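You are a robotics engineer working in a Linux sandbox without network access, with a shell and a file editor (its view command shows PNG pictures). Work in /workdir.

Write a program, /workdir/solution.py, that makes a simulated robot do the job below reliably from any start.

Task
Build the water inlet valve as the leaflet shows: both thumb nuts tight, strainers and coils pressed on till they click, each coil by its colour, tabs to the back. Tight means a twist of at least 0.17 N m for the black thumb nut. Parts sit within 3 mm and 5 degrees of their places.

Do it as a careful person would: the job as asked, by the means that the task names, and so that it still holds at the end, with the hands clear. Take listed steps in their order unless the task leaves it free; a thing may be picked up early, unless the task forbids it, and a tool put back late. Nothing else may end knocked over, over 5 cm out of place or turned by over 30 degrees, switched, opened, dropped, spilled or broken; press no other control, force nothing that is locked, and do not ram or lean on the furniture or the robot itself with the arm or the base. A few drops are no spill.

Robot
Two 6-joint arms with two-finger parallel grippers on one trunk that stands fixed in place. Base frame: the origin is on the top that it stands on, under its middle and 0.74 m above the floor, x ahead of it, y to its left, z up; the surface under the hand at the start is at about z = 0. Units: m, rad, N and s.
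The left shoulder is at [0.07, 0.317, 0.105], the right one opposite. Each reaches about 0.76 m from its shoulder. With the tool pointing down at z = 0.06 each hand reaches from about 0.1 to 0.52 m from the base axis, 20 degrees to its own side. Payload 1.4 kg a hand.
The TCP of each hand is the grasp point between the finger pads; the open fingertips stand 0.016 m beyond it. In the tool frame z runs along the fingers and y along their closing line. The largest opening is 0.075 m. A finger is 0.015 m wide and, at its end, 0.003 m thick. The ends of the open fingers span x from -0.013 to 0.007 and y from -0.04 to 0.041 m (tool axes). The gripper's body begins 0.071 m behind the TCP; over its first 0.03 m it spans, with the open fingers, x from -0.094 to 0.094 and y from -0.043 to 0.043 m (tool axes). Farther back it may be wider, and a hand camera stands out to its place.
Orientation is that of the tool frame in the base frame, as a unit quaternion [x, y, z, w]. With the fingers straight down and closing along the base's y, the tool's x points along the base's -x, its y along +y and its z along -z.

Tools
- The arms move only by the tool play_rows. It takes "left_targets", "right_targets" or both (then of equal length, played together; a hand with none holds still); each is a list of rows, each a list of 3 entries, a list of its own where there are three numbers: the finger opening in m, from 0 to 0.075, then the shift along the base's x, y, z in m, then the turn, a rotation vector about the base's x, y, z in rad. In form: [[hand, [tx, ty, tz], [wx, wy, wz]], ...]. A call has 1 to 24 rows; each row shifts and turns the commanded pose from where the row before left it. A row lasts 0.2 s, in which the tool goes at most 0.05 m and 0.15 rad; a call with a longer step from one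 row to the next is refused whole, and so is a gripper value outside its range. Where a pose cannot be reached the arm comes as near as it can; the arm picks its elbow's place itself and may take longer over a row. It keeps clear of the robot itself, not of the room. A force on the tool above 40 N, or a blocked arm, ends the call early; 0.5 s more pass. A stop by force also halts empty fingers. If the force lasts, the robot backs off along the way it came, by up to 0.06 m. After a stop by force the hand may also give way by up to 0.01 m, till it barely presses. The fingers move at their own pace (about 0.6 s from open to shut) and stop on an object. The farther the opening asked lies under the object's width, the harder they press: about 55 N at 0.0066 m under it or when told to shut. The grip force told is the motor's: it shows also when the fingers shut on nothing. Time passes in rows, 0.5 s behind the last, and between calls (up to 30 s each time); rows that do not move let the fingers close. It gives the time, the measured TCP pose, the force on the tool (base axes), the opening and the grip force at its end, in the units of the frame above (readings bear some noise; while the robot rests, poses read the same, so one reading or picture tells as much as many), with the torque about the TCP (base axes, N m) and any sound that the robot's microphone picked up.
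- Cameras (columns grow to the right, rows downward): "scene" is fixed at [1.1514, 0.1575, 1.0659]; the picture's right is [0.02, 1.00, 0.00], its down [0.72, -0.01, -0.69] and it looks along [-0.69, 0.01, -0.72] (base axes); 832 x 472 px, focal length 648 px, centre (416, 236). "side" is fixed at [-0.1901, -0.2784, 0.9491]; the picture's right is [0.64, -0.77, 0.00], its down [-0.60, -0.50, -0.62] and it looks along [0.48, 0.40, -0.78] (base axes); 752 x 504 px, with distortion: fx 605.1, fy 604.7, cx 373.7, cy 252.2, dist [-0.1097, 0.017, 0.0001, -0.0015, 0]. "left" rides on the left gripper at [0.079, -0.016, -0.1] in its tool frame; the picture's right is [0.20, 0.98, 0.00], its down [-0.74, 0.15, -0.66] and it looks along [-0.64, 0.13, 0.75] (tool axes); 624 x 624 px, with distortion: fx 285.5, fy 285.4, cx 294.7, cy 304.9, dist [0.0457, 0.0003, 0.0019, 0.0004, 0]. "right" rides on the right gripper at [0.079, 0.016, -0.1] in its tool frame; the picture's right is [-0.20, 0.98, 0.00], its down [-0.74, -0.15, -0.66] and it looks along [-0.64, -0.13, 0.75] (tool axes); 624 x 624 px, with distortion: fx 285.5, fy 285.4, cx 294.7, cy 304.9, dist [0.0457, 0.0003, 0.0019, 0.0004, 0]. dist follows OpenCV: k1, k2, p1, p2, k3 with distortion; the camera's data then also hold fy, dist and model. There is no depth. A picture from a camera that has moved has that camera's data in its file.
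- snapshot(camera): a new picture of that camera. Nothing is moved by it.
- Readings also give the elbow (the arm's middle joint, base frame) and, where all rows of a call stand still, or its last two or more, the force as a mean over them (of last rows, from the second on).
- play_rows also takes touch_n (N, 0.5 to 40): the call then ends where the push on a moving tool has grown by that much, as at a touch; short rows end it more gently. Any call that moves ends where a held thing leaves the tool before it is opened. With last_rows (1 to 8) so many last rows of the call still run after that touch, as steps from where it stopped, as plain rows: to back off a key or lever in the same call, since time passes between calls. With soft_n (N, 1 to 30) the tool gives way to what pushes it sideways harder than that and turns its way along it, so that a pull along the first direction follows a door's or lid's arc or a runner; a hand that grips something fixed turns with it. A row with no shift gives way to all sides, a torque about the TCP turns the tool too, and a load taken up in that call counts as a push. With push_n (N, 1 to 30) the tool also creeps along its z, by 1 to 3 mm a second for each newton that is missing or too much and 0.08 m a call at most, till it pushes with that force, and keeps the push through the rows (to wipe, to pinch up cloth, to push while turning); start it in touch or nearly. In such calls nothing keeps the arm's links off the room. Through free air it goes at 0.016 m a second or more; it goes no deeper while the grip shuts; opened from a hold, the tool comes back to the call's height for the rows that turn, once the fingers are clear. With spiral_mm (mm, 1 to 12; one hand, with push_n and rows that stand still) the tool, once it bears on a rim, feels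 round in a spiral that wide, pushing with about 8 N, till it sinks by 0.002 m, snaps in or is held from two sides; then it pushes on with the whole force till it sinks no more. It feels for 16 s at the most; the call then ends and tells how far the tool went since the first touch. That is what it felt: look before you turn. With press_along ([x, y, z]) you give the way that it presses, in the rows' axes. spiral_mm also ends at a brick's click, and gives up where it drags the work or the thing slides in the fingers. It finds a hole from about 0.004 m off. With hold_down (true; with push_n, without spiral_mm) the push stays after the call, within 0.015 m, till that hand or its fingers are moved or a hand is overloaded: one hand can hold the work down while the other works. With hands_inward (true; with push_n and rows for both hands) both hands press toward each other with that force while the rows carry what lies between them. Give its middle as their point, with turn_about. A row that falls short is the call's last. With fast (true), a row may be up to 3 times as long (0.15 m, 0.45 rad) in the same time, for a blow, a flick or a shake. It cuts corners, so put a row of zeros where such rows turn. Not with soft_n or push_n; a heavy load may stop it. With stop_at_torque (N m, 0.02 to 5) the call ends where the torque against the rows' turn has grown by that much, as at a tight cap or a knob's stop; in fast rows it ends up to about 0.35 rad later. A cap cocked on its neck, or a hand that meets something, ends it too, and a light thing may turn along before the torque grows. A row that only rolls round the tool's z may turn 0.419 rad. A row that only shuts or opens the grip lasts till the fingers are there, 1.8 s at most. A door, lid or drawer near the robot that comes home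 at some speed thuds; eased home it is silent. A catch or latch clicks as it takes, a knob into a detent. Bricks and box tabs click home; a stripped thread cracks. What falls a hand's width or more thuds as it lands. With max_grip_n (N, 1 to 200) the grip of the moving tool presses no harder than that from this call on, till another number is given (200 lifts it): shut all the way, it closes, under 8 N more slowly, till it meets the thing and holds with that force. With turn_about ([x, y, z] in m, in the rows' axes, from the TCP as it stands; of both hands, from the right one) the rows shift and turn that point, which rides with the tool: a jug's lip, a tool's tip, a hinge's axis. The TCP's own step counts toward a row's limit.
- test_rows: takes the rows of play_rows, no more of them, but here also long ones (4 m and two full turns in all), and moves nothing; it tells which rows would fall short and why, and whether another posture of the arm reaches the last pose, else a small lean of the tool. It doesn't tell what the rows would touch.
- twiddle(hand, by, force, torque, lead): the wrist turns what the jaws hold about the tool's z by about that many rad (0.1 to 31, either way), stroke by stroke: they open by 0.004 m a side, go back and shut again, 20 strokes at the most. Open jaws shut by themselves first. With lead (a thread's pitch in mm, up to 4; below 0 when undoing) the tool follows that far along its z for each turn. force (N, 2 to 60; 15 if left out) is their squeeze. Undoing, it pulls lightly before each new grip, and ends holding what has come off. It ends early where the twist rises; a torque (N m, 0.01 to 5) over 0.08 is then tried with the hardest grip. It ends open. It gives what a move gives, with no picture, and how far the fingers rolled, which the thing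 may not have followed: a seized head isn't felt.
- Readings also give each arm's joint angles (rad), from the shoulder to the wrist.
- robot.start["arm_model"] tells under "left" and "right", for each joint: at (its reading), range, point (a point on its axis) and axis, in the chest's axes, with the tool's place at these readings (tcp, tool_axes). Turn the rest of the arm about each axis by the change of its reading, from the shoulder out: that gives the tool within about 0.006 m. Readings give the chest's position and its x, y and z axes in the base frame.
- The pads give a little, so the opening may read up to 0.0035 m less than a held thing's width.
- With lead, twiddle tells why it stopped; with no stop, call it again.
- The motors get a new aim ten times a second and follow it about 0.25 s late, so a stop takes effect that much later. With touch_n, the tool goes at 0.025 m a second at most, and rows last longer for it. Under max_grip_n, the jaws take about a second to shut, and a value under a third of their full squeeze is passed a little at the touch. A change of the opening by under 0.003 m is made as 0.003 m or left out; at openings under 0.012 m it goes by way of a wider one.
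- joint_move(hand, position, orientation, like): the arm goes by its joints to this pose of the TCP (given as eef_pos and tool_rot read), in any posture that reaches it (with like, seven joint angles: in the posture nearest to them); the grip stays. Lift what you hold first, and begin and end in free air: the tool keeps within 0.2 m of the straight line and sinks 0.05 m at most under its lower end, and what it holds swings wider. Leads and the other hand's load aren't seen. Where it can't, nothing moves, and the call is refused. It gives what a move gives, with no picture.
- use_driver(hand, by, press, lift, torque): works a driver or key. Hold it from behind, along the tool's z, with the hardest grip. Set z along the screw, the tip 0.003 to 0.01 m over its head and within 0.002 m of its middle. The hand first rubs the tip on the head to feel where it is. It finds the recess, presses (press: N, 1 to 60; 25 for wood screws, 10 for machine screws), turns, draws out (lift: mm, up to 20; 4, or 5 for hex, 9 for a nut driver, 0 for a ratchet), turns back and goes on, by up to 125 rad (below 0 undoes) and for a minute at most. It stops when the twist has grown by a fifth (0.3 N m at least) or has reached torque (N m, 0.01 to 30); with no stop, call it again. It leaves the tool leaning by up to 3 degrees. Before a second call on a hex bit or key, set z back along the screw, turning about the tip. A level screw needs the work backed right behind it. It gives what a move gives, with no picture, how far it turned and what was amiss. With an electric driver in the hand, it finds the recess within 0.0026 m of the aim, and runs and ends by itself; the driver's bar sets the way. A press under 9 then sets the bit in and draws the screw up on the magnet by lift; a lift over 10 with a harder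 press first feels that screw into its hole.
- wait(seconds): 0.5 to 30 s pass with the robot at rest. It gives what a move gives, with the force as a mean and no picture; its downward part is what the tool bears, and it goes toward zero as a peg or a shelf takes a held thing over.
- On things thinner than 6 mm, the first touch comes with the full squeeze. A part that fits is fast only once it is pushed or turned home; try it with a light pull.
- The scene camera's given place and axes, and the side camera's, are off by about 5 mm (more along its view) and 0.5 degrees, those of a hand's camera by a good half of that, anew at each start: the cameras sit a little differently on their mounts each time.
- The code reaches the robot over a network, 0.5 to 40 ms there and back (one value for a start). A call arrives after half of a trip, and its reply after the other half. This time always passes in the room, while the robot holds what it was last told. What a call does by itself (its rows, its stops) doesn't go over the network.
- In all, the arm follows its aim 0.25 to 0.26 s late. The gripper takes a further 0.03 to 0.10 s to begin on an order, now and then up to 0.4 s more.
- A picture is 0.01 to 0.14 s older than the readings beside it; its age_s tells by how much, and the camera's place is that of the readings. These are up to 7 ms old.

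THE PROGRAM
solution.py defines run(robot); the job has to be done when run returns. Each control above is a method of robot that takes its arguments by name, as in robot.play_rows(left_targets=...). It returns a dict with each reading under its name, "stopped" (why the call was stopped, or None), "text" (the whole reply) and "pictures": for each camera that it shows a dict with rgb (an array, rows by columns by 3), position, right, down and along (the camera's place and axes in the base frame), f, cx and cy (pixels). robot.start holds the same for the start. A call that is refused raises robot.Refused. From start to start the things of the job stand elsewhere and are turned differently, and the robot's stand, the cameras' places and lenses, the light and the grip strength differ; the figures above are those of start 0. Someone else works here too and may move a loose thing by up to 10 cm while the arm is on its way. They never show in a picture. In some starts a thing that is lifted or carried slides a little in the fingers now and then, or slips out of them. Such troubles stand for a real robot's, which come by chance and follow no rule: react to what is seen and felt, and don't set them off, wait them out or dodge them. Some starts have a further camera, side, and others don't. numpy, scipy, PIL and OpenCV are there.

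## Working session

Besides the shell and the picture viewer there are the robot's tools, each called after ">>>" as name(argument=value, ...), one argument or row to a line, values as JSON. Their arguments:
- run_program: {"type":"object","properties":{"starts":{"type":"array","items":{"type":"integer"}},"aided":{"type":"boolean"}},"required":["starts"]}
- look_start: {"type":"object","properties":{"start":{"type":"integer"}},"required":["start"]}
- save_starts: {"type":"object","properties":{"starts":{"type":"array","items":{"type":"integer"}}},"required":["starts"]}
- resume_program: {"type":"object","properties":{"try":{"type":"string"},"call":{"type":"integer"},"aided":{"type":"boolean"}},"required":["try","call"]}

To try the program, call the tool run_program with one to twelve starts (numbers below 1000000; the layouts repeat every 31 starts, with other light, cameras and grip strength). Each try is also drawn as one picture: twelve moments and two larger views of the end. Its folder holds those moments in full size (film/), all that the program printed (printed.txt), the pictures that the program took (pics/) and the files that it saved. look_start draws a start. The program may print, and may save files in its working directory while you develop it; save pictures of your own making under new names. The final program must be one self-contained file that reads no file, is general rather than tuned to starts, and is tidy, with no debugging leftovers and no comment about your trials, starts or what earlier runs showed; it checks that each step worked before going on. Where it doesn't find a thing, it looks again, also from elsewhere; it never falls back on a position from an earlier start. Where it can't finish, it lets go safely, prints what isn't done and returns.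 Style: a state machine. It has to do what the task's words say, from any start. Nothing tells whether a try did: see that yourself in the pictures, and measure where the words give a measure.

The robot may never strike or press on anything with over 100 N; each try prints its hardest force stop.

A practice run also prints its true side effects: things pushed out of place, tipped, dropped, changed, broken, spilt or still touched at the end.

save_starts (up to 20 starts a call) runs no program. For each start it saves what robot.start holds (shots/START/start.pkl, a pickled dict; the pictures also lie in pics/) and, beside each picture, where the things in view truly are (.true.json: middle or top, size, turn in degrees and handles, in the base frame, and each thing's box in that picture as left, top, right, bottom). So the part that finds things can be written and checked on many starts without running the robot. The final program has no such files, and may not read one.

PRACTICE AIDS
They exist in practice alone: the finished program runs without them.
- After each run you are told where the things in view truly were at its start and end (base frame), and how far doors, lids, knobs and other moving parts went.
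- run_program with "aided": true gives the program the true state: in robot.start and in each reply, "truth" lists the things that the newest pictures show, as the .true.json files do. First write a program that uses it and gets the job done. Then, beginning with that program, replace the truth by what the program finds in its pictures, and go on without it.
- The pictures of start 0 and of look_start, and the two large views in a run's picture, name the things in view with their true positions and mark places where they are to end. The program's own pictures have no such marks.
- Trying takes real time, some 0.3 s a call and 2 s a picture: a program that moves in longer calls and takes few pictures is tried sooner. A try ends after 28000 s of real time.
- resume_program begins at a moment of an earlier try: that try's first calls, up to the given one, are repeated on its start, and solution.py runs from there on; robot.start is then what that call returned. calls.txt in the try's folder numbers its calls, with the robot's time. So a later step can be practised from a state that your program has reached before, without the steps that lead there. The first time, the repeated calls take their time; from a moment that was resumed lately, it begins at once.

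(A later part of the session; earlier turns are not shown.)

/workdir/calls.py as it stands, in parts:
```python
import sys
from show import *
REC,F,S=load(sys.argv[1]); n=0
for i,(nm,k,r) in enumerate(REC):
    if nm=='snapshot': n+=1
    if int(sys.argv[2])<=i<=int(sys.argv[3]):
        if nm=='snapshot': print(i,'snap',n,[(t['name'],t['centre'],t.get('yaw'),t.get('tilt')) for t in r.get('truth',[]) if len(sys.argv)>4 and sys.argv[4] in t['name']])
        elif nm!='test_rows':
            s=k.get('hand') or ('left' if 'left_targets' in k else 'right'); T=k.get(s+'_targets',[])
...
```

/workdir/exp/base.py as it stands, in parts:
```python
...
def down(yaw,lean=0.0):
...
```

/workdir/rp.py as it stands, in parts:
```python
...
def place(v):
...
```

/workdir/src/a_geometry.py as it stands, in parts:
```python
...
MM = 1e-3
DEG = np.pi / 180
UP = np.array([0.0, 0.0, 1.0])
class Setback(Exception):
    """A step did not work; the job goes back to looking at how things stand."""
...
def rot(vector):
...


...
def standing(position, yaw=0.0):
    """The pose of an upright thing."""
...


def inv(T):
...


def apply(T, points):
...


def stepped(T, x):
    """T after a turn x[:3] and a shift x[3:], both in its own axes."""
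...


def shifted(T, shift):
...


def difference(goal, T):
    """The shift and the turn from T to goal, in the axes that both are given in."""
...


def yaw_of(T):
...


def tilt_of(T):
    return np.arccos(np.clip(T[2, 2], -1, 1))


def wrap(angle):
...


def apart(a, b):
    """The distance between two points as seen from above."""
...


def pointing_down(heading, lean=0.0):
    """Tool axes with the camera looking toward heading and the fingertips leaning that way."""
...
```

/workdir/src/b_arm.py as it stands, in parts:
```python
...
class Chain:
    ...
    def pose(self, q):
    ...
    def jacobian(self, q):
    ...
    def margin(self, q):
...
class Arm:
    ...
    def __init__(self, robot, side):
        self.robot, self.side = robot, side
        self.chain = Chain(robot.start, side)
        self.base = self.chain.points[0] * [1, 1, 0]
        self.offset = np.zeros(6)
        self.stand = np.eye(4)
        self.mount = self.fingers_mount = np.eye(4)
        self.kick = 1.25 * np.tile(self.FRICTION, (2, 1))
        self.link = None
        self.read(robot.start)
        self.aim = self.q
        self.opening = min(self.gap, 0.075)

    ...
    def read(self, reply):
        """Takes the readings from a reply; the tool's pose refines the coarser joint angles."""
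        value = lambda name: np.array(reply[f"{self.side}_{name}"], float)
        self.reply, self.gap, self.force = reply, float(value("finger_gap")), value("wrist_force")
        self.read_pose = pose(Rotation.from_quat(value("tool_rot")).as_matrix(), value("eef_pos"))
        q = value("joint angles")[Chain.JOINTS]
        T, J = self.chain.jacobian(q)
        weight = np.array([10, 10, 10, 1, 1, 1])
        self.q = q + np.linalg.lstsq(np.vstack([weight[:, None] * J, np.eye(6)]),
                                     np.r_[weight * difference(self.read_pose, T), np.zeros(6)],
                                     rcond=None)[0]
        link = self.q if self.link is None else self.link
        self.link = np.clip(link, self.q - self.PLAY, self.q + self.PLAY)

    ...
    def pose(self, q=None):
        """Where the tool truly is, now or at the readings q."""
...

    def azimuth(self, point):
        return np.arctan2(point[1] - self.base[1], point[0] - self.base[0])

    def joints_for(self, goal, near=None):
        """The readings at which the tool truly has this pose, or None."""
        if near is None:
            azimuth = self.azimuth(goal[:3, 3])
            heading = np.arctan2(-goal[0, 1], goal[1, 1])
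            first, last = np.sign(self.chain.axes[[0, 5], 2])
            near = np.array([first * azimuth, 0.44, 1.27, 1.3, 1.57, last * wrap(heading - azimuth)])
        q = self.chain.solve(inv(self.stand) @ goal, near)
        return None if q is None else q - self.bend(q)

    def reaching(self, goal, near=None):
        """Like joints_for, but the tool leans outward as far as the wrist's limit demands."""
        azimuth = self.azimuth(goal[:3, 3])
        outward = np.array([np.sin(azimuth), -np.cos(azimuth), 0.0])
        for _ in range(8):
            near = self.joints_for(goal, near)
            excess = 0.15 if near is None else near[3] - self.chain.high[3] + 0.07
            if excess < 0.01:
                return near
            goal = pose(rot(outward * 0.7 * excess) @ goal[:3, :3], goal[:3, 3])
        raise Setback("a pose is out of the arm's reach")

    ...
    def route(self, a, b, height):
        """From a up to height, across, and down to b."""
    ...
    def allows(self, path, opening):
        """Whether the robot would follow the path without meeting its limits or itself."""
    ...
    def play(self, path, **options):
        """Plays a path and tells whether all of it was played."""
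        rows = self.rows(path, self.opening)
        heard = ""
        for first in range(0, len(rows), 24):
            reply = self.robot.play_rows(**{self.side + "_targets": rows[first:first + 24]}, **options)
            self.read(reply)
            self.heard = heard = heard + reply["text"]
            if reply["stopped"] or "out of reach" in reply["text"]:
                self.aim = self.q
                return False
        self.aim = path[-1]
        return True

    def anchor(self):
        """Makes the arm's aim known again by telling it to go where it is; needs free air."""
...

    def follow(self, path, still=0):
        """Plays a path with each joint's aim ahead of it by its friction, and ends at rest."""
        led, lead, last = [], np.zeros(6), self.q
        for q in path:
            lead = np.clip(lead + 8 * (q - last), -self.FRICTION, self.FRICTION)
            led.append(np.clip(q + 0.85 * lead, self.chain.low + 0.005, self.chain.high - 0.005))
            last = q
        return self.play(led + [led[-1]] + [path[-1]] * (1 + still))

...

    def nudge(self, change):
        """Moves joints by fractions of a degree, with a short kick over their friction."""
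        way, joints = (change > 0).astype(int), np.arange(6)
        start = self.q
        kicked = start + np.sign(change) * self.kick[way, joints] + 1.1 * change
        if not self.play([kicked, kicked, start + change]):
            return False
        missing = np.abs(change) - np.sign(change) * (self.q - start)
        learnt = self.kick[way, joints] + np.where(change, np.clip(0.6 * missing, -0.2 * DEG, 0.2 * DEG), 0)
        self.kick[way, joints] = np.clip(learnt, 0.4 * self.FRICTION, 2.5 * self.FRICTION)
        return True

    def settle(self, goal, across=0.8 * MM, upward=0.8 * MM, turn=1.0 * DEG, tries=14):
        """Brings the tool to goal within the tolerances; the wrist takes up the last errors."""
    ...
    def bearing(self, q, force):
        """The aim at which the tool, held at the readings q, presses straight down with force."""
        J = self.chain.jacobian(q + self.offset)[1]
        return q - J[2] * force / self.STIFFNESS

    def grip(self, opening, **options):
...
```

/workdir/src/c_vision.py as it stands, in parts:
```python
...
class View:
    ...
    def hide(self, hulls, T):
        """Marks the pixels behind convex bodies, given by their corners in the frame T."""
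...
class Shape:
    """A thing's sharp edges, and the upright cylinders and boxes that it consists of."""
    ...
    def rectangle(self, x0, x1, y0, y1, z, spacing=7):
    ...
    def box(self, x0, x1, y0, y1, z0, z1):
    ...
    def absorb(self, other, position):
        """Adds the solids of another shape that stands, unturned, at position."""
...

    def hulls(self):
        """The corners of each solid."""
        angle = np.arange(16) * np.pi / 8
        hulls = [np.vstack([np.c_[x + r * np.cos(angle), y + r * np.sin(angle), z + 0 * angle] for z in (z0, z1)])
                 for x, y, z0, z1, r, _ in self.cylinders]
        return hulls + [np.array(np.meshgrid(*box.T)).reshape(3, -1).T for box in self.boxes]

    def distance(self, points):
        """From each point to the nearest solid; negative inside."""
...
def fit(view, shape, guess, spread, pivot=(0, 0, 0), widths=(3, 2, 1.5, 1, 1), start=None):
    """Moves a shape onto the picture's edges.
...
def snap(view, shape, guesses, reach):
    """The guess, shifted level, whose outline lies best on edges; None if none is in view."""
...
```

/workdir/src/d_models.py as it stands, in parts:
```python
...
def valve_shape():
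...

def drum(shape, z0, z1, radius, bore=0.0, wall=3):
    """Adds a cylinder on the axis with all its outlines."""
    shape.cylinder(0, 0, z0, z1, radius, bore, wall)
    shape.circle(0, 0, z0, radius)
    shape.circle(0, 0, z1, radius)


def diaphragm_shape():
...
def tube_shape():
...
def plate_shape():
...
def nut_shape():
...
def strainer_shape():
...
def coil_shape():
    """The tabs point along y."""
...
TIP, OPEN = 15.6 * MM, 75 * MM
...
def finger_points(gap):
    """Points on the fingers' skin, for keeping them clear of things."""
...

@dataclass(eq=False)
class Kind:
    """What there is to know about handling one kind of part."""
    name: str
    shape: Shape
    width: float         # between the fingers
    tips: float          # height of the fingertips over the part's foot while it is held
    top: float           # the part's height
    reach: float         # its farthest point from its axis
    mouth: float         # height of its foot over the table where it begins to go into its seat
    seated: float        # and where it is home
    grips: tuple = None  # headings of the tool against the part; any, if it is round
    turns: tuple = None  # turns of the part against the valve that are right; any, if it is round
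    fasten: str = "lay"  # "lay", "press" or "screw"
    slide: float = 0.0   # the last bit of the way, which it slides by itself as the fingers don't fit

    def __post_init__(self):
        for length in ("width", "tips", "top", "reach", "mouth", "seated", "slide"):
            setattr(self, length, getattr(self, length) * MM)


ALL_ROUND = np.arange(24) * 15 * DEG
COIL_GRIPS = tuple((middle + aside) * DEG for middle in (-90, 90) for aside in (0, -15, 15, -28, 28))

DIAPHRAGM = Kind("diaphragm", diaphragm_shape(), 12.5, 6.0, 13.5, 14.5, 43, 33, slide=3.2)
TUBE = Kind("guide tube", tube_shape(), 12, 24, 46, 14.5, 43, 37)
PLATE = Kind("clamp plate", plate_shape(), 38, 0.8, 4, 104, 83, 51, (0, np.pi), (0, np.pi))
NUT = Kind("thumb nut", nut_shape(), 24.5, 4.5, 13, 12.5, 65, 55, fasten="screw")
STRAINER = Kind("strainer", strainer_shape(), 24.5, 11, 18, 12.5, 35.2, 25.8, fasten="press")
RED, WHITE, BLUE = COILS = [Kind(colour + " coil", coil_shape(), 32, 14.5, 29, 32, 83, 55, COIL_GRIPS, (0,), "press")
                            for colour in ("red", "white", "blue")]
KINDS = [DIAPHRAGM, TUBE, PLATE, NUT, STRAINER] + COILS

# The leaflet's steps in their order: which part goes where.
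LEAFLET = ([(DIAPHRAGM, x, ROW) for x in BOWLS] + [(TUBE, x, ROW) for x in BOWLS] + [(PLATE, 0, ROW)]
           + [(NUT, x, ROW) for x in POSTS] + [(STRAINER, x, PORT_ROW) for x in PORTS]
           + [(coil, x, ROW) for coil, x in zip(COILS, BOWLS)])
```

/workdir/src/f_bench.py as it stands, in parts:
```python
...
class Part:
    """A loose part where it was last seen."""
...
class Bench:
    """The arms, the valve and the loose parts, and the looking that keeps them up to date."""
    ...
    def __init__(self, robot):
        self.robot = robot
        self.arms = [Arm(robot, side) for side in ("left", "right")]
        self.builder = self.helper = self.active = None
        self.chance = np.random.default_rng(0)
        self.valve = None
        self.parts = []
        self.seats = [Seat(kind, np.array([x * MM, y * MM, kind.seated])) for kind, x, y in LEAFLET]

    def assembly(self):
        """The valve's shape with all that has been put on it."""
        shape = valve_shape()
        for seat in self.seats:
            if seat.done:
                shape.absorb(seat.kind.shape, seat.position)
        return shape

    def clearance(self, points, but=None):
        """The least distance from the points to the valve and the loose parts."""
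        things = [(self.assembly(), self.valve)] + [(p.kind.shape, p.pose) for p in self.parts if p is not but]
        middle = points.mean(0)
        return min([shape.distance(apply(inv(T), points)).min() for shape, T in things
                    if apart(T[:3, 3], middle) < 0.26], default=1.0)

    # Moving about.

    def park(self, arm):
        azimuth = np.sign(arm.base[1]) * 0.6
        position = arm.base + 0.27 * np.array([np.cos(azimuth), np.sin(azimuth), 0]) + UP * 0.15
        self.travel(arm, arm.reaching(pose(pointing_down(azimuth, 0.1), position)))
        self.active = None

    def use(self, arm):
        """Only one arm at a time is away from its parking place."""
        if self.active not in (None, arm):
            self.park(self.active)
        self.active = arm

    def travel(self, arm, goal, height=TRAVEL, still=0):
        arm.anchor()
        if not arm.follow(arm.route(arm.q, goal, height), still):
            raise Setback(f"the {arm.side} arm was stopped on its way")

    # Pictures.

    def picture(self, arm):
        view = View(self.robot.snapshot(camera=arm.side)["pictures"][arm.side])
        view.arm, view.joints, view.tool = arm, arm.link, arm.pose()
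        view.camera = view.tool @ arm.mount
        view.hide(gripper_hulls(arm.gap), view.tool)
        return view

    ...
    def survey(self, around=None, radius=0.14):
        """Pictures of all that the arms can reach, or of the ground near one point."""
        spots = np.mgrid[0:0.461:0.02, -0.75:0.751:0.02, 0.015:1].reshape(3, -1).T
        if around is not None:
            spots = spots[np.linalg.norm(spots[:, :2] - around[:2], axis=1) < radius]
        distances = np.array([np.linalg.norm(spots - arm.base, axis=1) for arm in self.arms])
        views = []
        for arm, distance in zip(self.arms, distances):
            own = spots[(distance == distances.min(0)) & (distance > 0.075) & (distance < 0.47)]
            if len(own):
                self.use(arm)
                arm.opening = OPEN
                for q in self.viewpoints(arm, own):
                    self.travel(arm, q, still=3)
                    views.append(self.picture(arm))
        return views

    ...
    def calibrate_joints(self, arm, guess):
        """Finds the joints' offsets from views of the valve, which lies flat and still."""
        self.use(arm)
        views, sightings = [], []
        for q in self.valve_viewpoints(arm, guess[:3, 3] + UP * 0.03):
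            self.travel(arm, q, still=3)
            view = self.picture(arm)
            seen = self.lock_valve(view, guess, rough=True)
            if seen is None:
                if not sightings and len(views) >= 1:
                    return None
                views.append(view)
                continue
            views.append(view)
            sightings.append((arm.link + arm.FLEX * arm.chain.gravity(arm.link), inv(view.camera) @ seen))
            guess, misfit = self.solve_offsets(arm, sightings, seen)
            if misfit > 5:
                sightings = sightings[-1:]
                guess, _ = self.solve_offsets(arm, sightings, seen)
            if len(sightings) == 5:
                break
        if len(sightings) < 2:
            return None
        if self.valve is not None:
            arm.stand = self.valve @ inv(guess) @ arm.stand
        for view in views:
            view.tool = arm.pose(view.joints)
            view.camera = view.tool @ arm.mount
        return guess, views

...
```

```bash
cd /workdir; python - <<'E'
s=open('src/b_arm.py').read()
s=s.replace('''        self.reply, self.gap, self.force = reply, float(value("finger_gap")), value("wrist_force")
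''','''        self.gap, self.force, self.torque = float(value("finger_gap")), value("wrist_force"), value("ft_torque")
        self.clicks += any(line.startswith("heard") and ("snap" in line or "click" in line)
                           for line in reply.get("text", "").splitlines())
''')
s=s.replace('''        self.link = None
''','''        self.link, self.clicks = None, 0
''')
s=s.replace('''        heard = ""
''','').replace('''            self.heard = heard = heard + reply["text"]
''','')
s=s.replace('''    def follow(self, path, still=0):
''','''    def follow(self, path, still=0):
''')
s=s.replace('''        J = self.chain.jacobian(q + self.offset)[1]
        return q - J[2] * force / self.STIFFNESS
''','''        lever = self.chain.jacobian(q + self.offset)[1][2]
        return q - lever * force / self.STIFFNESS - 0.85 * self.FRICTION * np.sign(lever) * [0, 1, 1, 0, 0, 0]
''').replace('presses straight down with force."""','presses down with force beyond its friction."""')
s=s.replace('''    def azimuth(self, point):
        return np.arctan2(point[1] - self.base[1], point[0] - self.base[0])
''','''    def azimuth(self, point):
        return np.arctan2(point[1] - self.base[1], point[0] - self.base[0])

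    def outward(self, point):
        return rot(UP * self.azimuth(point))[:, 0]
''')
s=s.replace('''        azimuth = self.azimuth(goal[:3, 3])
        outward = np.array([np.sin(azimuth), -np.cos(azimuth), 0.0])
''','''        axis = np.cross(self.outward(goal[:3, 3]), UP)
''').replace("rot(outward * 0.7 * excess)","rot(axis * 0.7 * excess)")
s=s.replace('''            azimuth = self.azimuth(goal[:3, 3])
            heading = np.arctan2(-goal[0, 1], goal[1, 1])
''','''            azimuth = self.azimuth(goal[:3, 3])
''').replace("last * wrap(heading - azimuth)","last * wrap(heading_of(goal) - azimuth)")
s=s.replace('''    def nudge(self''','''    def rise(self, height, pace=0.5):
        return self.line(shifted(self.pose(), UP * height), pace, still=2)

    def nudge(self''')
open('src/b_arm.py','w').write(s)

s=open('src/a_geometry.py').read()
s=s.replace('''def tilt_of(T):''','''def heading_of(tool):
    return np.arctan2(-tool[0, 1], tool[1, 1])


def tilt_of(T):''')
open('src/a_geometry.py','w').write(s)

s=open('src/c_vision.py').read()
s=s.replace('''    def hulls(self):''','''    def amid(self, other, position):
        """The same edges, but hidden also by the solids of another shape that stands at position."""
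        shape = Shape()
        shape.points, shape.tangents, shape.walls = self.points, self.tangents, self.walls
        shape.absorb(self, np.zeros(3))
        shape.absorb(other, position)
        return shape

    def hulls(self):''')
open('src/c_vision.py','w').write(s)

s=open('src/d_models.py').read()
s=s.replace('''def drum(''','''def tray_shape():
    """Its floor is left out of the solids, since things stand on it."""
    shape = Shape()
    shape.rectangle(-130, 130, -135, 135, 15, spacing=12)
    for side in (-1, 1):
        shape.box(126 * side - 6, 126 * side + 6, -137, 137, 0, 16)
        shape.box(-132, 132, 131 * side - 6, 131 * side + 6, 0, 16)
    return shape


def drum(''')
old=s[s.index('@dataclass(eq=False)\nclass Kind'):s.index("# The leaflet's steps")]
s=s.replace(old,'''@dataclass(eq=False)
class Kind:
    """What there is to know about handling one kind of part."""
    name: str
    shape: Shape
    width: float         # between the fingers
    tips: float          # height of the fingertips over the part's foot while it is held
    top: float           # the part's height
    mouths: tuple        # heights of its foot over the table where it has to be in line to go on
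    seated: float        # and where it is home
    grips: tuple = None  # headings of the tool against the part; any, if it is round
    turns: tuple = None  # turns of the part against the valve that are right; any, if it is round
    fasten: str = "lay"  # "lay", "press" or "screw"
    slide: float = 0.0   # the last bit of the way, which it slides by itself
    span: float = 0.0    # from its middle to its farthest hole

    def __post_init__(self):
        for length in ("width", "tips", "top", "mouths", "seated", "slide", "span"):
            setattr(self, length, np.multiply(getattr(self, length), MM))


ALL_ROUND = np.arange(24) * 15 * DEG
COIL_GRIPS = tuple((middle + aside) * DEG for middle in (-90, 90) for aside in (0, -15, 15, -28, 28))

DIAPHRAGM = Kind("diaphragm", diaphragm_shape(), 12.5, 6.0, 13.5, (43,), 33, slide=4.0)
TUBE = Kind("guide tube", tube_shape(), 12, 24, 46, (43,), 37)
PLATE = Kind("clamp plate", plate_shape(), 38, 0.5, 4, (83, 65), 51, (0, np.pi), (0, np.pi), span=88)
NUT = Kind("thumb nut", nut_shape(), 24.5, 4.5, 13, (65,), 55, fasten="screw", slide=4.0)
STRAINER = Kind("strainer", strainer_shape(), 24.5, 12.3, 18, (35.2,), 25.8, fasten="press")
RED, WHITE, BLUE = COILS = [Kind(colour + " coil", coil_shape(), 32, 14.5, 29, (83,), 55, COIL_GRIPS, (0,), "press")
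                            for colour in ("red", "white", "blue")]
KINDS = [DIAPHRAGM, TUBE, PLATE, NUT, STRAINER] + COILS
VALVE, TRAY = valve_shape(), tray_shape()
TRAY_FLOOR = 4 * MM

''')
s=s.replace("slide: float = 0.0   # the last bit of the way, which it slides by itself","slide: float = 0.0   # the last bit of the way, which it slides by itself or is screwed")
open('src/d_models.py','w').write(s)

s=open('src/f_bench.py').read()
old=s[s.index('    def assembly'):s.index('    # Pictures.')]
s=s.replace(old,'''    def assembly(self):
        """The valve's shape with all that has been put on it."""
        shape = VALVE
        for seat in self.seats:
            if seat.done:
                shape = shape.amid(seat.kind.shape, seat.position)
        return shape

    def clearance(self, points, but=None):
        """The least distance from the points to the valve, the trays' rims and the loose parts."""
        middle = points.mean(0)
        reach = np.linalg.norm(points - middle, axis=1).max() + 0.05
        things = [(self.assembly(), self.valve, 0.13)] + [(TRAY, T, 0.19) for T in self.trays]
        things += [(p.kind.shape, p.pose, p.kind.span + 0.03) for p in self.parts if p is not but]
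        return min([shape.distance(apply(inv(T), points)).min() for shape, T, size in things
                    if apart(T[:3, 3], middle) < reach + size], default=1.0)

    def on_tray(self, point, margin=0.0):
        return any(np.abs(apply(inv(T), point)[:2]).max() < 0.135 + margin for T in self.trays)

    # Moving about.

    def park(self, arm):
        azimuth = np.sign(arm.base[1]) * 0.6
        position = arm.base + 0.27 * np.array([np.cos(azimuth), np.sin(azimuth), 0]) + UP * 0.15
        arm.anchor()
        arm.follow(arm.route(arm.q, arm.reaching(pose(pointing_down(azimuth, 0.1), position)), self.TRAVEL))
        self.active = None

    def make_room(self, arm):
        """Only one arm at a time is away from its parking place."""
        if self.active not in (None, arm):
            self.park(self.active)

    def travel(self, arm, goal, height=TRAVEL):
        """Goes up, across and down, and comes to rest for a picture."""
        self.make_room(arm)
        self.active = arm
        arm.anchor()
        if not arm.follow(arm.route(arm.q, goal, height), still=3):
            raise Setback(f"the {arm.side} arm was stopped on its way")

''')
s=s.replace("self.use(arm)\n                arm.opening","self.make_room(arm)\n                arm.opening").replace("        self.use(arm)\n        views, sightings","        views, sightings").replace(", still=3)\n                    views",")\n                    views").replace("self.travel(arm, q, still=3)","self.travel(arm, q)")
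s=s.replace("        self.parts = []\n","        self.parts, self.trays = [], []\n")
open('src/f_bench.py','w').write(s)
E
cat > src/g_hands.py <<'E'


# ----------------------------------------------------------------------------------- handling

SPARE = 20 * MM    # how much wider than a part the fingers open to take it
LOOK = 22 * MM     # how far above a part's top the fingertips wait while the camera looks at it


@dataclass
class Grasp:
    """How an arm takes a part: the tool's heading against the part, and its lean."""
    arm: Arm
    kind: Kind
    heading: float
    lean: float = 0.0
    cost: float = 0.0

    def tool(self, lower=0.0):
        """The tool's pose in the part's frame."""
        R = pointing_down(self.heading, self.lean)
        height = self.kind.tips - lower + 4 * MM + 3 * MM * abs(self.lean)
        return pose(R, UP * height - R[:, 2] * (TIP - 4 * MM))


class Planner:
    """Chooses grasps, wrist turns and places that the arms can reach with the fingers clear."""

    LEANS = (0, -0.2, 0.2, -0.4, 0.4, -0.6, 0.6)

    def __init__(self, bench):
        self.bench = bench

    def cost(self, arm, tool, gap, but=None, rise=0.012):
        """How awkward a tool pose is; None if it can't be had, also when raised by rise."""
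        q = arm.joints_for(tool)
        if q is None or arm.chain.margin(q) < 0.07:
            return None
        q = arm.joints_for(shifted(tool, UP * rise), q)
        if q is None or arm.chain.margin(q) < 0.04:
            return None
        room = self.bench.clearance(apply(tool, finger_points(gap)), but)
        if room < 1.0 * MM:
            return None
        return 0.15 * abs(q[5]) + 3 * max(0.0, 0.25 - arm.chain.margin(q)) + max(0.0, 9 - room / MM) / 4

    def feasible(self, arm, tool, gap):
        """Asks the robot whether it gets there and has some room to correct, without meeting itself."""
        self.bench.make_room(arm)
        try:
            goal, outward = arm.reaching(tool), arm.outward(tool[:3, 3])
            room = [arm.reaching(shifted(tool, 7 * MM * way), goal)
                    for way in (-outward, np.cross(UP, outward), -UP, -np.cross(UP, outward))]
            return arm.allows(arm.route(arm.q, goal, Bench.TRAVEL)[::-2][::-1] + room, gap)
        except Setback:
            return False

    def can_take(self, grasp, T):
        return self.feasible(grasp.arm, T @ grasp.tool(), grasp.kind.width + SPARE)

    def picks(self, arm, part, leans=(0,)):
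        """The grasps of a part by an arm, the best first."""
        kind, grasps = part.kind, []
        if apart(arm.base, part.position) > 0.55:
            return grasps
        for heading in ALL_ROUND if kind.grips is None else kind.grips:
            for lean in leans:
                grasp = Grasp(arm, kind, heading, lean)
                cost = self.cost(arm, part.upright @ grasp.tool(), kind.width + SPARE, part)
                if cost is not None:
                    tried = sum(g.arm is arm and abs(np.sin(g.heading - heading)) < 0.6 for g in part.spurned)
                    askew = 0 if kind.grips is None else abs(np.sin(2 * heading))
                    grasp.cost = cost + 2 * abs(lean) + 0.4 * askew + 3 * tried
                    grasps.append(grasp)
        return sorted(grasps, key=lambda grasp: grasp.cost)

    def fitting(self, grasp, seat):
        """The least awkward turn for a part so held to go into its seat: (cost, turn), or None."""
        kind, options = grasp.kind, []
        for turn in ALL_ROUND if kind.turns is None else kind.turns:
            tool = self.bench.valve @ seat.pose(turn, kind.seated + kind.slide) @ grasp.tool()
            cost = self.cost(grasp.arm, tool, kind.width + 5 * MM, rise=kind.mouths[0] - kind.seated + 2 * MM)
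            if cost is not None:
                options.append((cost + 0.3 * abs(np.cos(turn + grasp.heading)), turn, tool))
        return next(((cost, turn) for cost, turn, tool in sorted(options, key=lambda option: option[0])
                     if self.feasible(grasp.arm, tool, kind.width)), None)

    def fittings(self, seat):
        """For each heading of the builder's tool on a part that can go into the seat: (cost, turn)."""
        kind, builder = seat.kind, self.bench.builder
        if kind.grips is None:
            best = self.fitting(Grasp(builder, kind, 0.0), seat)
            return {heading: (best[0], best[1] - heading) for heading in ALL_ROUND if best}
        found = {heading: self.fitting(Grasp(builder, kind, heading), seat) for heading in kind.grips}
        return {heading: best for heading, best in found.items() if best}

    def direct(self, part, fittings):
        """The builder's best upright grasp that leads straight into the seat, or None."""
        grasps = [grasp for grasp in self.picks(self.bench.builder, part) if grasp.heading in fittings]
        grasps.sort(key=lambda grasp: grasp.cost + fittings[grasp.heading][0])
        return next((grasp for grasp in grasps if self.can_take(grasp, part.upright)), None)

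    def any_grasp(self, part):
        """The best grasp by either arm, leaning if it has to."""
        grasps = [grasp for arm in self.bench.arms for grasp in self.picks(arm, part, self.LEANS)]
        grasps.sort(key=lambda grasp: grasp.cost)
        return next((grasp for grasp in grasps if self.can_take(grasp, part.upright)), None)

    def free_places(self, kind, but=None):
        """Poses on the bare table where a part has room round it, those between the arms first."""
        bench = self.bench
        length = kind.span + 0.014
        footprint = np.mgrid[-length:length + MM:length / 6, 0:1, 0.008:1].reshape(3, -1).T
        spots = np.mgrid[0.11:0.42:0.02, -0.4:0.401:0.02, 0:1].reshape(3, -1).T
        strain = lambda spot: (sum(max(0.0, apart(spot, arm.base) - 0.3) for arm in bench.arms)
                               + max(0.0, 0.17 - apart(spot, (0, 0))))
        for room in (0.045, 0.03):
            for spot in sorted(spots, key=strain):
                if bench.on_tray(spot) or not 0.17 < apart(spot, bench.builder.base) < 0.43:
                    continue
                places = [standing(spot, yaw) for yaw in ALL_ROUND]
                places = [T for T in places if bench.clearance(apply(T, footprint), but) > room]
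                if places:
                    yield places

    def staging(self, grasp, part, fittings):
        """Where the part, so held, is best put down for the builder to take it into its seat."""
        kind = grasp.kind
        for places in self.free_places(kind, part):
            options = []
            for T in places:
                cost = self.cost(grasp.arm, T @ grasp.tool(), kind.width + SPARE, part)
                if cost is None:
                    continue
                next_grasps = [] if kind.grips is None else self.picks(self.bench.builder, Part(kind, T))
                onward = [g.cost + fittings[g.heading][0] for g in next_grasps if g.heading in fittings]
                if onward or kind.grips is None:
                    options.append((cost + min(onward, default=0.0), T))
            for _, T in sorted(options, key=lambda option: option[0])[:4]:
                if self.can_take(grasp, T) and self.direct(Part(kind, T), fittings):
                    return T
        return None


class Hand:
    """An arm at work on one part."""

    def __init__(self, bench, grasp):
        self.bench, self.grasp, self.arm, self.kind = bench, grasp, grasp.arm, grasp.kind
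        self.held = None   # the part's pose in the tool's frame
        self.grip_gap = 0.0

    # Taking.

    def locate(self, view, guess, reach):
        """A loose part's pose as this view shows it, or None."""
        round_part = self.kind.grips is None
        turns = (0,) if round_part else (-4, 0, 4) if self.kind is PLATE else (-10, 0, 10)
        guess = snap(view, self.kind.shape, [stepped(guess, [0, 0, t * DEG, 0, 0, 0]) for t in turns], reach)
        if guess is None:
            return None
        doubt = [0.7 * DEG, 0.7 * DEG, 1e-4 if round_part else 10 * DEG, 5 * MM, 5 * MM, 3 * MM]
        found = fit(view, self.kind.shape, guess, doubt, widths=(3, 3, 2, 2, 1.5, 1, 1))
        return found.pose if found.quality > 0.5 else None

    def grasp_pose(self, part):
        """The fingertips reach past the plate's lower face where it lies on its bars."""
        return part.upright @ self.grasp.tool(3 * MM if self.kind is PLATE and part.position[2] > 10 * MM else 0)

    def approach(self, part):
        """Brings the open fingers round the part."""
        arm, kind = self.arm, self.kind
        arm.opening = kind.width + SPARE
        rise = UP * (kind.top - kind.tips + LOOK)
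        self.bench.travel(arm, arm.reaching(shifted(self.grasp_pose(part), rise)))
        self.look_at(part, 22)
        above = shifted(self.grasp_pose(part), UP * 3 * MM)
        if not (arm.line(shifted(above, 0.6 * rise)) and arm.line(above, still=2)):
            raise Setback("the fingers were stopped on their way down")
        self.look_at(part, 8)

    def look_at(self, part, reach):
        seen = self.locate(self.bench.picture(self.arm), part.pose, reach)
        if seen is None:
            raise Setback(f"the {self.kind.name} is no longer where it was")
        part.pose = seen

    def take(self, part):
        arm, goal = self.arm, self.grasp_pose(part)
        arm.settle(goal, across=1.0 * MM, upward=0.7 * MM, turn=1.2 * DEG)
        error = difference(goal, arm.pose())
        if np.hypot(*error[:2]) > 3.5 * MM or abs(error[2]) > 2 * MM:
            raise Setback(f"the fingers did not get round the {self.kind.name}")
        before = arm.pose()
        arm.grip(0.0)
        if not -4.5 * MM < arm.gap - self.kind.width < 2.5 * MM:
            raise Setback(f"the fingers did not close on the {self.kind.name}")
        self.grip_gap = arm.gap
        held = inv(before) @ part.pose
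        held[1, 3] -= apply(held, self.pivot)[1]
        if self.kind is PLATE:
            held[:3, :3] = self.grasp.tool()[:3, :3].T
        self.held = held
        arm.rise(25 * MM)
        self.check_hold()
        self.look_in_hand(self.bench.picture(arm), 7)

    @property
    def pivot(self):
        """The point of the part that lies between the fingertips."""
        return UP * min(self.kind.tips + 4 * MM, self.kind.top / 2 + self.kind.tips / 2)

    # Carrying.

    def holding(self):
        return self.held is not None and abs(self.arm.gap - self.grip_gap) < 2.5 * MM

    def check_hold(self):
        if not self.holding():
            raise Setback(f"the {self.kind.name} slipped out of the fingers")

    def foot(self):
        return self.arm.pose() @ self.held

    def carry(self, target, height):
        """Takes the part to the pose target, with its foot at least height over the table on the way."""
        arm = self.arm
        try:
            self.bench.travel(arm, arm.reaching(target @ inv(self.held)), height + (arm.pose() - self.foot())[2, 3])
        finally:
            self.check_hold()

    def look_in_hand(self, view, reach=0):
        """Measures how the part sits in the fingers, and hides it for what else is looked for."""
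        shape, guess = self.kind.shape, view.tool @ self.held
        spread = np.array([1.0 * DEG, 1.0 * DEG, 1e-4 if self.kind.grips is None else 3 * DEG] + [1.5 * MM] * 3)
        if reach:
            found = fit(view, shape, snap(view, shape, [guess], reach), spread, self.pivot, (2, 1.5, 1, 1))
            self.held = inv(view.tool) @ found.pose
        else:
            found = fit(view, shape, guess, spread / 3, self.pivot, (1, 1))
        view.hide(shape.hulls(), view.tool @ self.held)

    # Putting down.

    def lower(self, target):
        """Lowers the part straight onto the pose target and a little beyond; gives how far it stops short."""
        self.arm.line(shifted(target, -UP * 1.5 * MM) @ inv(self.held), pace=0.15)
        return self.foot()[2, 3] - target[2, 3]

    def bear(self, force, q=None):
        """Presses straight down from the readings q; tells whether the arm went through with it."""
        arm = self.arm
        aim = arm.bearing(arm.q if q is None else q, force)
        return arm.play([arm.aim + (aim - arm.aim) * share for share in (1 / 3, 2 / 3, 1, 1)])

    def open(self):
        """Eases off and opens the fingers as far as there is room."""
        arm = self.arm
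        arm.play([arm.q])
        roomy = lambda gap: self.bench.clearance(apply(arm.pose(), finger_points(gap))) > 2.5 * MM
        arm.grip(next(filter(roomy, self.kind.width + np.array([20, 14, 9]) * MM), self.kind.width + 5 * MM))

    def let_go(self):
        self.open()
        self.held = None
        self.arm.anchor()
        self.arm.rise(self.kind.top - self.kind.tips + LOOK, pace=0.3)

    def set_down(self, target):
        """Puts the part on the table; gives its pose there."""
        arm = self.arm
        self.carry(shifted(target, UP * 25 * MM), 0.1)
        self.look_in_hand(self.bench.picture(arm))
        arm.line(shifted(target, UP * 8 * MM) @ inv(self.held))
        arm.settle(shifted(target, UP * 7 * MM) @ inv(self.held), 4 * MM, 3 * MM, 0.7 * DEG)
        if self.lower(shifted(target, -UP * 1.5 * MM)) > 7 * MM:
            raise Setback(f"something is in the way of the {self.kind.name}")
        self.check_hold()
        placed = self.foot()
        self.let_go()
        return standing(placed[:3, 3], yaw_of(placed))

    # Fitting.

    def sight(self):
        """One picture tells both how the part is held and where the valve is; gives the valve's pose."""
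        view = self.bench.picture(self.arm)
        if self.held is not None:
            self.check_hold()
            self.look_in_hand(view)
        return self.bench.follow_valve(view)

    def sinking(self, depth):
        """The turn of the shoulder alone that lowers the tool by depth, and the level drift it brings."""
        way = self.arm.chain.jacobian(self.arm.link + self.arm.offset)[1][:3, 1]
        angle = -depth / way[2]
        return angle, way * angle * [1, 1, 0]

    def align(self, place):
        """Holds the part over a place on the valve till a picture shows that the shoulder alone
        will lower it in; gives that place's pose."""
        for look in range(8):
            mouth = self.sight() @ place
            error = difference(self.foot(), mouth)
            landing = error[:3] + self.sinking(error[2] + MM)[1]
            miss = np.hypot(*landing[:2]) + abs(error[5]) * self.kind.span
            if (miss < (0.5 + 0.04 * look) * MM and 0.3 * MM < error[2] < 4.5 * MM
                    and np.linalg.norm(error[3:]) < 1.5 * DEG):
                break
            goal = shifted(mouth, UP * 2.5 * MM - self.sinking(3.5 * MM)[1])
            self.arm.settle(goal @ inv(self.held), 0.3 * MM, 0.9 * MM, 0.8 * DEG,
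                            0.15 * DEG if self.kind.span else 0.8 * DEG, tries=16)
            self.arm.play([self.arm.aim])
        return mouth

    def enter(self, mouth):
        """Lowers the part into the mouth by the shoulder alone; tells whether it went in."""
        arm, shoulder = self.arm, np.eye(6)[1]
        start, height = arm.q + shoulder * arm.FRICTION[1], self.foot()[2, 3] - mouth[2, 3]
        for depths in (np.linspace(-height, 5 * MM, 5), (6.5 * MM, 8 * MM)):
            arm.play([start + shoulder * self.sinking(height + depth)[0] for depth in [*depths, depths[-1]]])
            if mouth[2, 3] - self.foot()[2, 3] > 3 * MM:
                return True
        arm.play([start - shoulder * (2 * arm.FRICTION[1] + self.sinking(MM)[0])] * 2)
        arm.anchor()
        return False

    def insert(self, seat, turn):
        """Takes the part through the mouths of its seat and down as far as it goes by itself."""
        kind = self.kind
        self.carry(self.bench.valve @ seat.pose(turn, kind.mouths[0] + 9 * MM), 0.1)
        mouth = None
        for height in kind.mouths:
            if mouth is not None:
                self.arm.line(shifted(mouth, UP * (height + 6 * MM - mouth[2, 3])) @ inv(self.held), 0.15, still=2)
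            for attempt in range(6):
                aside = self.bench.chance.normal(0, 0.25 * MM * attempt, 3) * [1, 1, 0]
                mouth = self.align(shifted(seat.pose(turn, height), aside))
                if self.enter(mouth):
                    break
            else:
                raise Setback(f"the {seat} does not go in")
        rest = shifted(mouth, UP * (kind.seated + kind.slide - kind.mouths[-1]))
        short = self.lower(rest)
        if kind is not DIAPHRAGM:
            self.bear(3)
            short = self.foot()[2, 3] - rest[2, 3]
        self.check_hold()
        if short > (6 if kind.fasten == "press" else 3.5) * MM:
            raise Setback(f"the {seat} stops short")
        return rest

    def press(self):
        """Presses harder and harder till the part clicks; tells whether it did."""
        arm, clicks, q = self.arm, self.arm.clicks, self.arm.q
        for force in np.arange(9, 50, 3):
            if not self.bear(force, q) or arm.clicks > clicks or arm.force[2] > 35:
                break
        self.bear(0, q)
        return arm.clicks > clicks

    # Screwing: the tool swings about the nut's axis; swing is its turn from pointing outward, clockwise.

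    def swung(self, axis, swing):
        return pose(pointing_down(self.arm.azimuth(axis) - swing), axis)

    def swing(self, axis):
        return wrap(self.arm.azimuth(axis) - heading_of(self.arm.pose()))

    def arc(self, axis, end):
        start, path = self.swing(axis), [self.arm.q]
        for swing in np.linspace(start, end, int(abs(end - start) / 0.14) + 2)[1:]:
            path.append(self.arm.reaching(self.swung(axis, swing), path[-1]))
        return path[1:]

    def swing_limit(self, axis, side):
        """How far the tool can swing to that side."""
        arm, swing = self.arm, self.swing(axis)
        for limit in side * np.arange(1.6, side * swing, -0.2):
            path = self.arc(axis, limit + 0.15 * side)
            if min(map(arm.chain.margin, path)) > 0.03 and arm.allows(path, self.kind.width + 15 * MM):
                return limit
        return swing

    def regrip(self, axis, swing):
        arm = self.arm
        arm.play([arm.q])
        arm.grip(self.kind.width + 15 * MM)
        arm.anchor()
        arm.follow(self.arc(axis, swing))
        arm.settle(self.swung(axis, swing), 1.5 * MM, 1.5 * MM, 2 * DEG)
        arm.grip(0.0)
        self.check_hold()

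    def tighten(self, axis, limit):
        """Turns on in small steps; tells whether the twist reached what makes the nut tight."""
        arm = self.arm
        for swing in np.arange(self.swing(axis), limit, 4 * DEG)[1:]:
            if not arm.play([arm.reaching(self.swung(axis, swing), arm.q)] * 2):
                break
            if arm.torque[2] > TIGHT:
                return True
        return False

    def screw(self, rest):
        """Runs the nut down stroke by stroke and tightens it."""
        arm = self.arm
        axis = rest[:3, 3] + UP * (TIP + 5.5 * MM - self.kind.slide)
        first, last = self.swing_limit(axis, -1), self.swing_limit(axis, 1)
        turned = 0.0
        while turned < 70 and last - first > 0.5:
            self.regrip(axis, first)
            path = self.arc(axis, last)
            if turned < 5:
                self.bear(2)
                path = [arm.bearing(q, 2) for q in path]
            ran = arm.play(path, stop_at_torque=0.1)
            turned += max(0.5, self.swing(axis) - first)
            if not ran and turned > 15:
                self.regrip(axis, max(first, min(-0.5, last - 1.2)))
                if self.tighten(axis, last):
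                    return
        raise Setback("the thumb nut does not get tight")
E
python calls.py 015_start23 600 900 | tail -42 | cut -c1-220 | awk 'NR%4==0'; grep twist runs/015_start23/log.txt | cut -c1-200 | awk 'NR%2==0'; grep heard runs/012_start23/log.txt | cut -c1-200
```

```text
twist 8 foot [-0.85  0.16 -7.71] gap 0.0238 50.0 F [-4.5 -4.4  0.1] T [-0.2, 0.38, 0.2] a -90.6 lag [ 0.07  1.39 -1.78  0.92  0.75  4.97] t 987.1
twist 16 foot [-0.67  0.21 -7.72] gap 0.0238 50.3 F [-6.5 -6.7 -1.3] T [0.09, -0.01, 0.31] a -82.8 lag [-0.03  1.66 -2.25  1.39  0.43  4.99] t 989.1
twist 24 foot [-0.71  0.34 -7.77] gap 0.0238 49.8 F [-7.4 -5.9 -1.7] T [0.09, -0.04, 0.39] a -75.5 lag [-0.32  1.14 -1.62  0.71 -0.03  5.38] t 991.1
twist 32 foot [-1.38  1.53 -7.93] gap 0.0238 50.0 F [-7.8 -5.9 -1.8] T [0.05, 0.12, 0.43] a -68.2 lag [-0.47  1.06 -1.57  0.68 -0.18  5.64] t 993.1
twist 40 foot [-1.18  2.19 -7.98] gap 0.0234 49.8 F [-7.7 -4.9 -0.3] T [-0.03, 0.0, 0.28] a -59.6 lag [-0.56  0.86 -1.28  0.67 -0.15  4.98] t 995.0
twist 48 foot [-1.04  1.78 -7.98] gap 0.0232 50.2 F [-7.4 -5.5 -1.2] T [-0.01, 0.03, 0.48] a -52.8 lag [-0.65  1.15 -1.73  0.98 -0.09  6.09] t 997.0
twist 56 foot [-0.89  1.76 -7.97] gap 0.0232 50.0 F [-7.8 -5.4 -1.5] T [-0.09, 0.09, 0.58] a -45.2 lag [-0.72  0.99 -1.48  0.83 -0.07  6.44] t 999.0
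twist 64 foot [-0.9   1.81 -7.82] gap 0.0232 50.4 F [-8.1 -5.2 -1.7] T [-0.09, 0.07, 0.62] a -37.7 lag [-0.79  1.18 -1.71  1.12 -0.01  6.83] t 1001.0
twist 72 foot [-1.02  1.8  -7.79] gap 0.0233 50.1 F [-7.6 -5.1 -2. ] T [-0.08, 0.05, 0.71] a -30.0 lag [-0.88  0.99 -1.43  0.95 -0.09  7.1 ] t 1003.0
twist 80 foot [-0.88  1.62 -7.94] gap 0.0235 50.0 F [-6.6 -4.3 -0.2] T [-0.04, 0.13, 0.71] a -22.2 lag [-0.9   0.79 -1.13  0.84 -0.08  7.3 ] t 1005.0
twist 88 foot [-1.16  0.97 -8.  ] gap 0.0238 50.1 F [-5.1 -2.4  0.5] T [0.01, 0.02, 0.53] a -13.1 lag [-0.76  0.59 -0.85  0.66 -0.07  6.3 ] t 1006.9
twist 96 foot [-2.24  0.36 -7.83] gap 0.0235 49.8 F [-9.9 -5.4 -2.4] T [0.09, -0.02, 0.3] a -3.7 lag [-0.63  0.6  -0.84  0.55 -0.11  5.06] t 1009.1
   [571 t=880.0] play_rows {} None ['heard: snap']
   [633 t=969.6] play_rows {} None ['heard: snap']
   [669 t=1017.7] play_rows {} None ['heard: snap']
   [722 t=1084.0] play_rows {} None ['heard: snap']
   [773 t=1163.1] play_rows {} None ['heard: snap']
```

```bash
cd /workdir; grep -E "stroke|twist|truth|play_rows" runs/015_start23/log.txt | sed -E 's/ gap .* T / T /; s/ lag.*//; s/foot \[[^]]*\]//' | cut -c1-150 | tail -62 | paste - - | cut -c1-230
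```

```text
   truth black thumb nut [87.8  13.89 66.  ] yaw 1 tilt 0	stroke 0  T [0.02, 0.0, 0.08] a 89.9
stroke 1  T [0.01, -0.29, 0.05] a 89.1	stroke 2  T [-0.11, -0.01, 0.05] a 89.7
stroke 3  T [-0.01, 0.07, 0.07] a 88.8	stroke 4  T [0.05, 0.04, 0.08] a 88.4
stroke 5  T [0.16, -0.26, 0.06] a 89.7	stroke 6  T [-0.11, 0.18, 0.08] a 88.9
stroke 7  T [0.01, -0.06, 0.1] a 89.5	stroke 8  T [0.06, -0.11, 0.07] a 88.2
stroke 9  T [0.02, -0.01, 0.07] a 89.6	stroke 10  T [0.17, -0.18, 0.05] a 88.6
stroke 11  T [0.21, -0.28, 0.09] a 88.3	   [81 t=976.8] play_rows {'stop_at_torque': 0.1} stopped in row 10 (right hand): the torque grew by the amount asked; the commanded pose is now the m
stroke 12  T [-0.18, -0.26, -0.17] a -21.9	   truth black thumb nut [87.8  13.89 61.  ] yaw 2 tilt 0
twist 4  T [-0.09, 0.28, 0.14] a -93.7	twist 8  T [-0.2, 0.38, 0.2] a -90.6
   truth black thumb nut [87.8  13.89 61.  ] yaw 0 tilt 0	twist 12  T [-0.13, 0.34, 0.27] a -86.6
twist 16  T [0.09, -0.01, 0.31] a -82.8	   truth black thumb nut [87.8  13.89 61.  ] yaw -8 tilt 0
twist 20  T [0.08, 0.08, 0.36] a -79.1	twist 24  T [0.09, -0.04, 0.39] a -75.5
   truth black thumb nut [87.8  13.89 61.  ] yaw -14 tilt 0	twist 28  T [0.14, -0.14, 0.43] a -71.9
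twist 32  T [0.05, 0.12, 0.43] a -68.2	   truth black thumb nut [87.8  13.89 61.  ] yaw -21 tilt 0
twist 36  T [-0.04, 0.05, 0.35] a -64.3	twist 40  T [-0.03, 0.0, 0.28] a -59.6
   truth black thumb nut [87.8  13.89 61.  ] yaw -22 tilt 0	twist 44  T [-0.07, 0.14, 0.36] a -55.8
twist 48  T [-0.01, 0.03, 0.48] a -52.8	   truth black thumb nut [87.8  13.89 61.  ] yaw -24 tilt 0
twist 52  T [-0.11, 0.09, 0.52] a -48.9	twist 56  T [-0.09, 0.09, 0.58] a -45.2
   truth black thumb nut [87.8  13.89 61.  ] yaw -31 tilt 0	twist 60  T [0.01, -0.07, 0.6] a -41.5
twist 64  T [-0.09, 0.07, 0.62] a -37.7	   truth black thumb nut [87.8  13.89 61.  ] yaw -37 tilt 0
twist 68  T [0.0, -0.05, 0.63] a -33.8	twist 72  T [-0.08, 0.05, 0.71] a -30.0
   truth black thumb nut [87.8  13.89 61.  ] yaw -43 tilt 0	twist 76  T [0.0, -0.05, 0.74] a -26.2
twist 80  T [-0.04, 0.13, 0.71] a -22.2	   truth black thumb nut [87.8  13.89 61.  ] yaw -48 tilt 0
twist 84  T [0.1, 0.01, 0.6] a -17.6	twist 88  T [0.01, 0.02, 0.53] a -13.1
   truth black thumb nut [87.8  13.89 61.  ] yaw -50 tilt 0	twist 92  T [-0.01, -0.05, 0.41] a -8.4
twist 96  T [0.09, -0.02, 0.3] a -3.7	   truth black thumb nut [87.8  13.89 61.  ] yaw -50 tilt 0
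twist 100  T [0.06, -0.07, 0.29] a 0.5	
```

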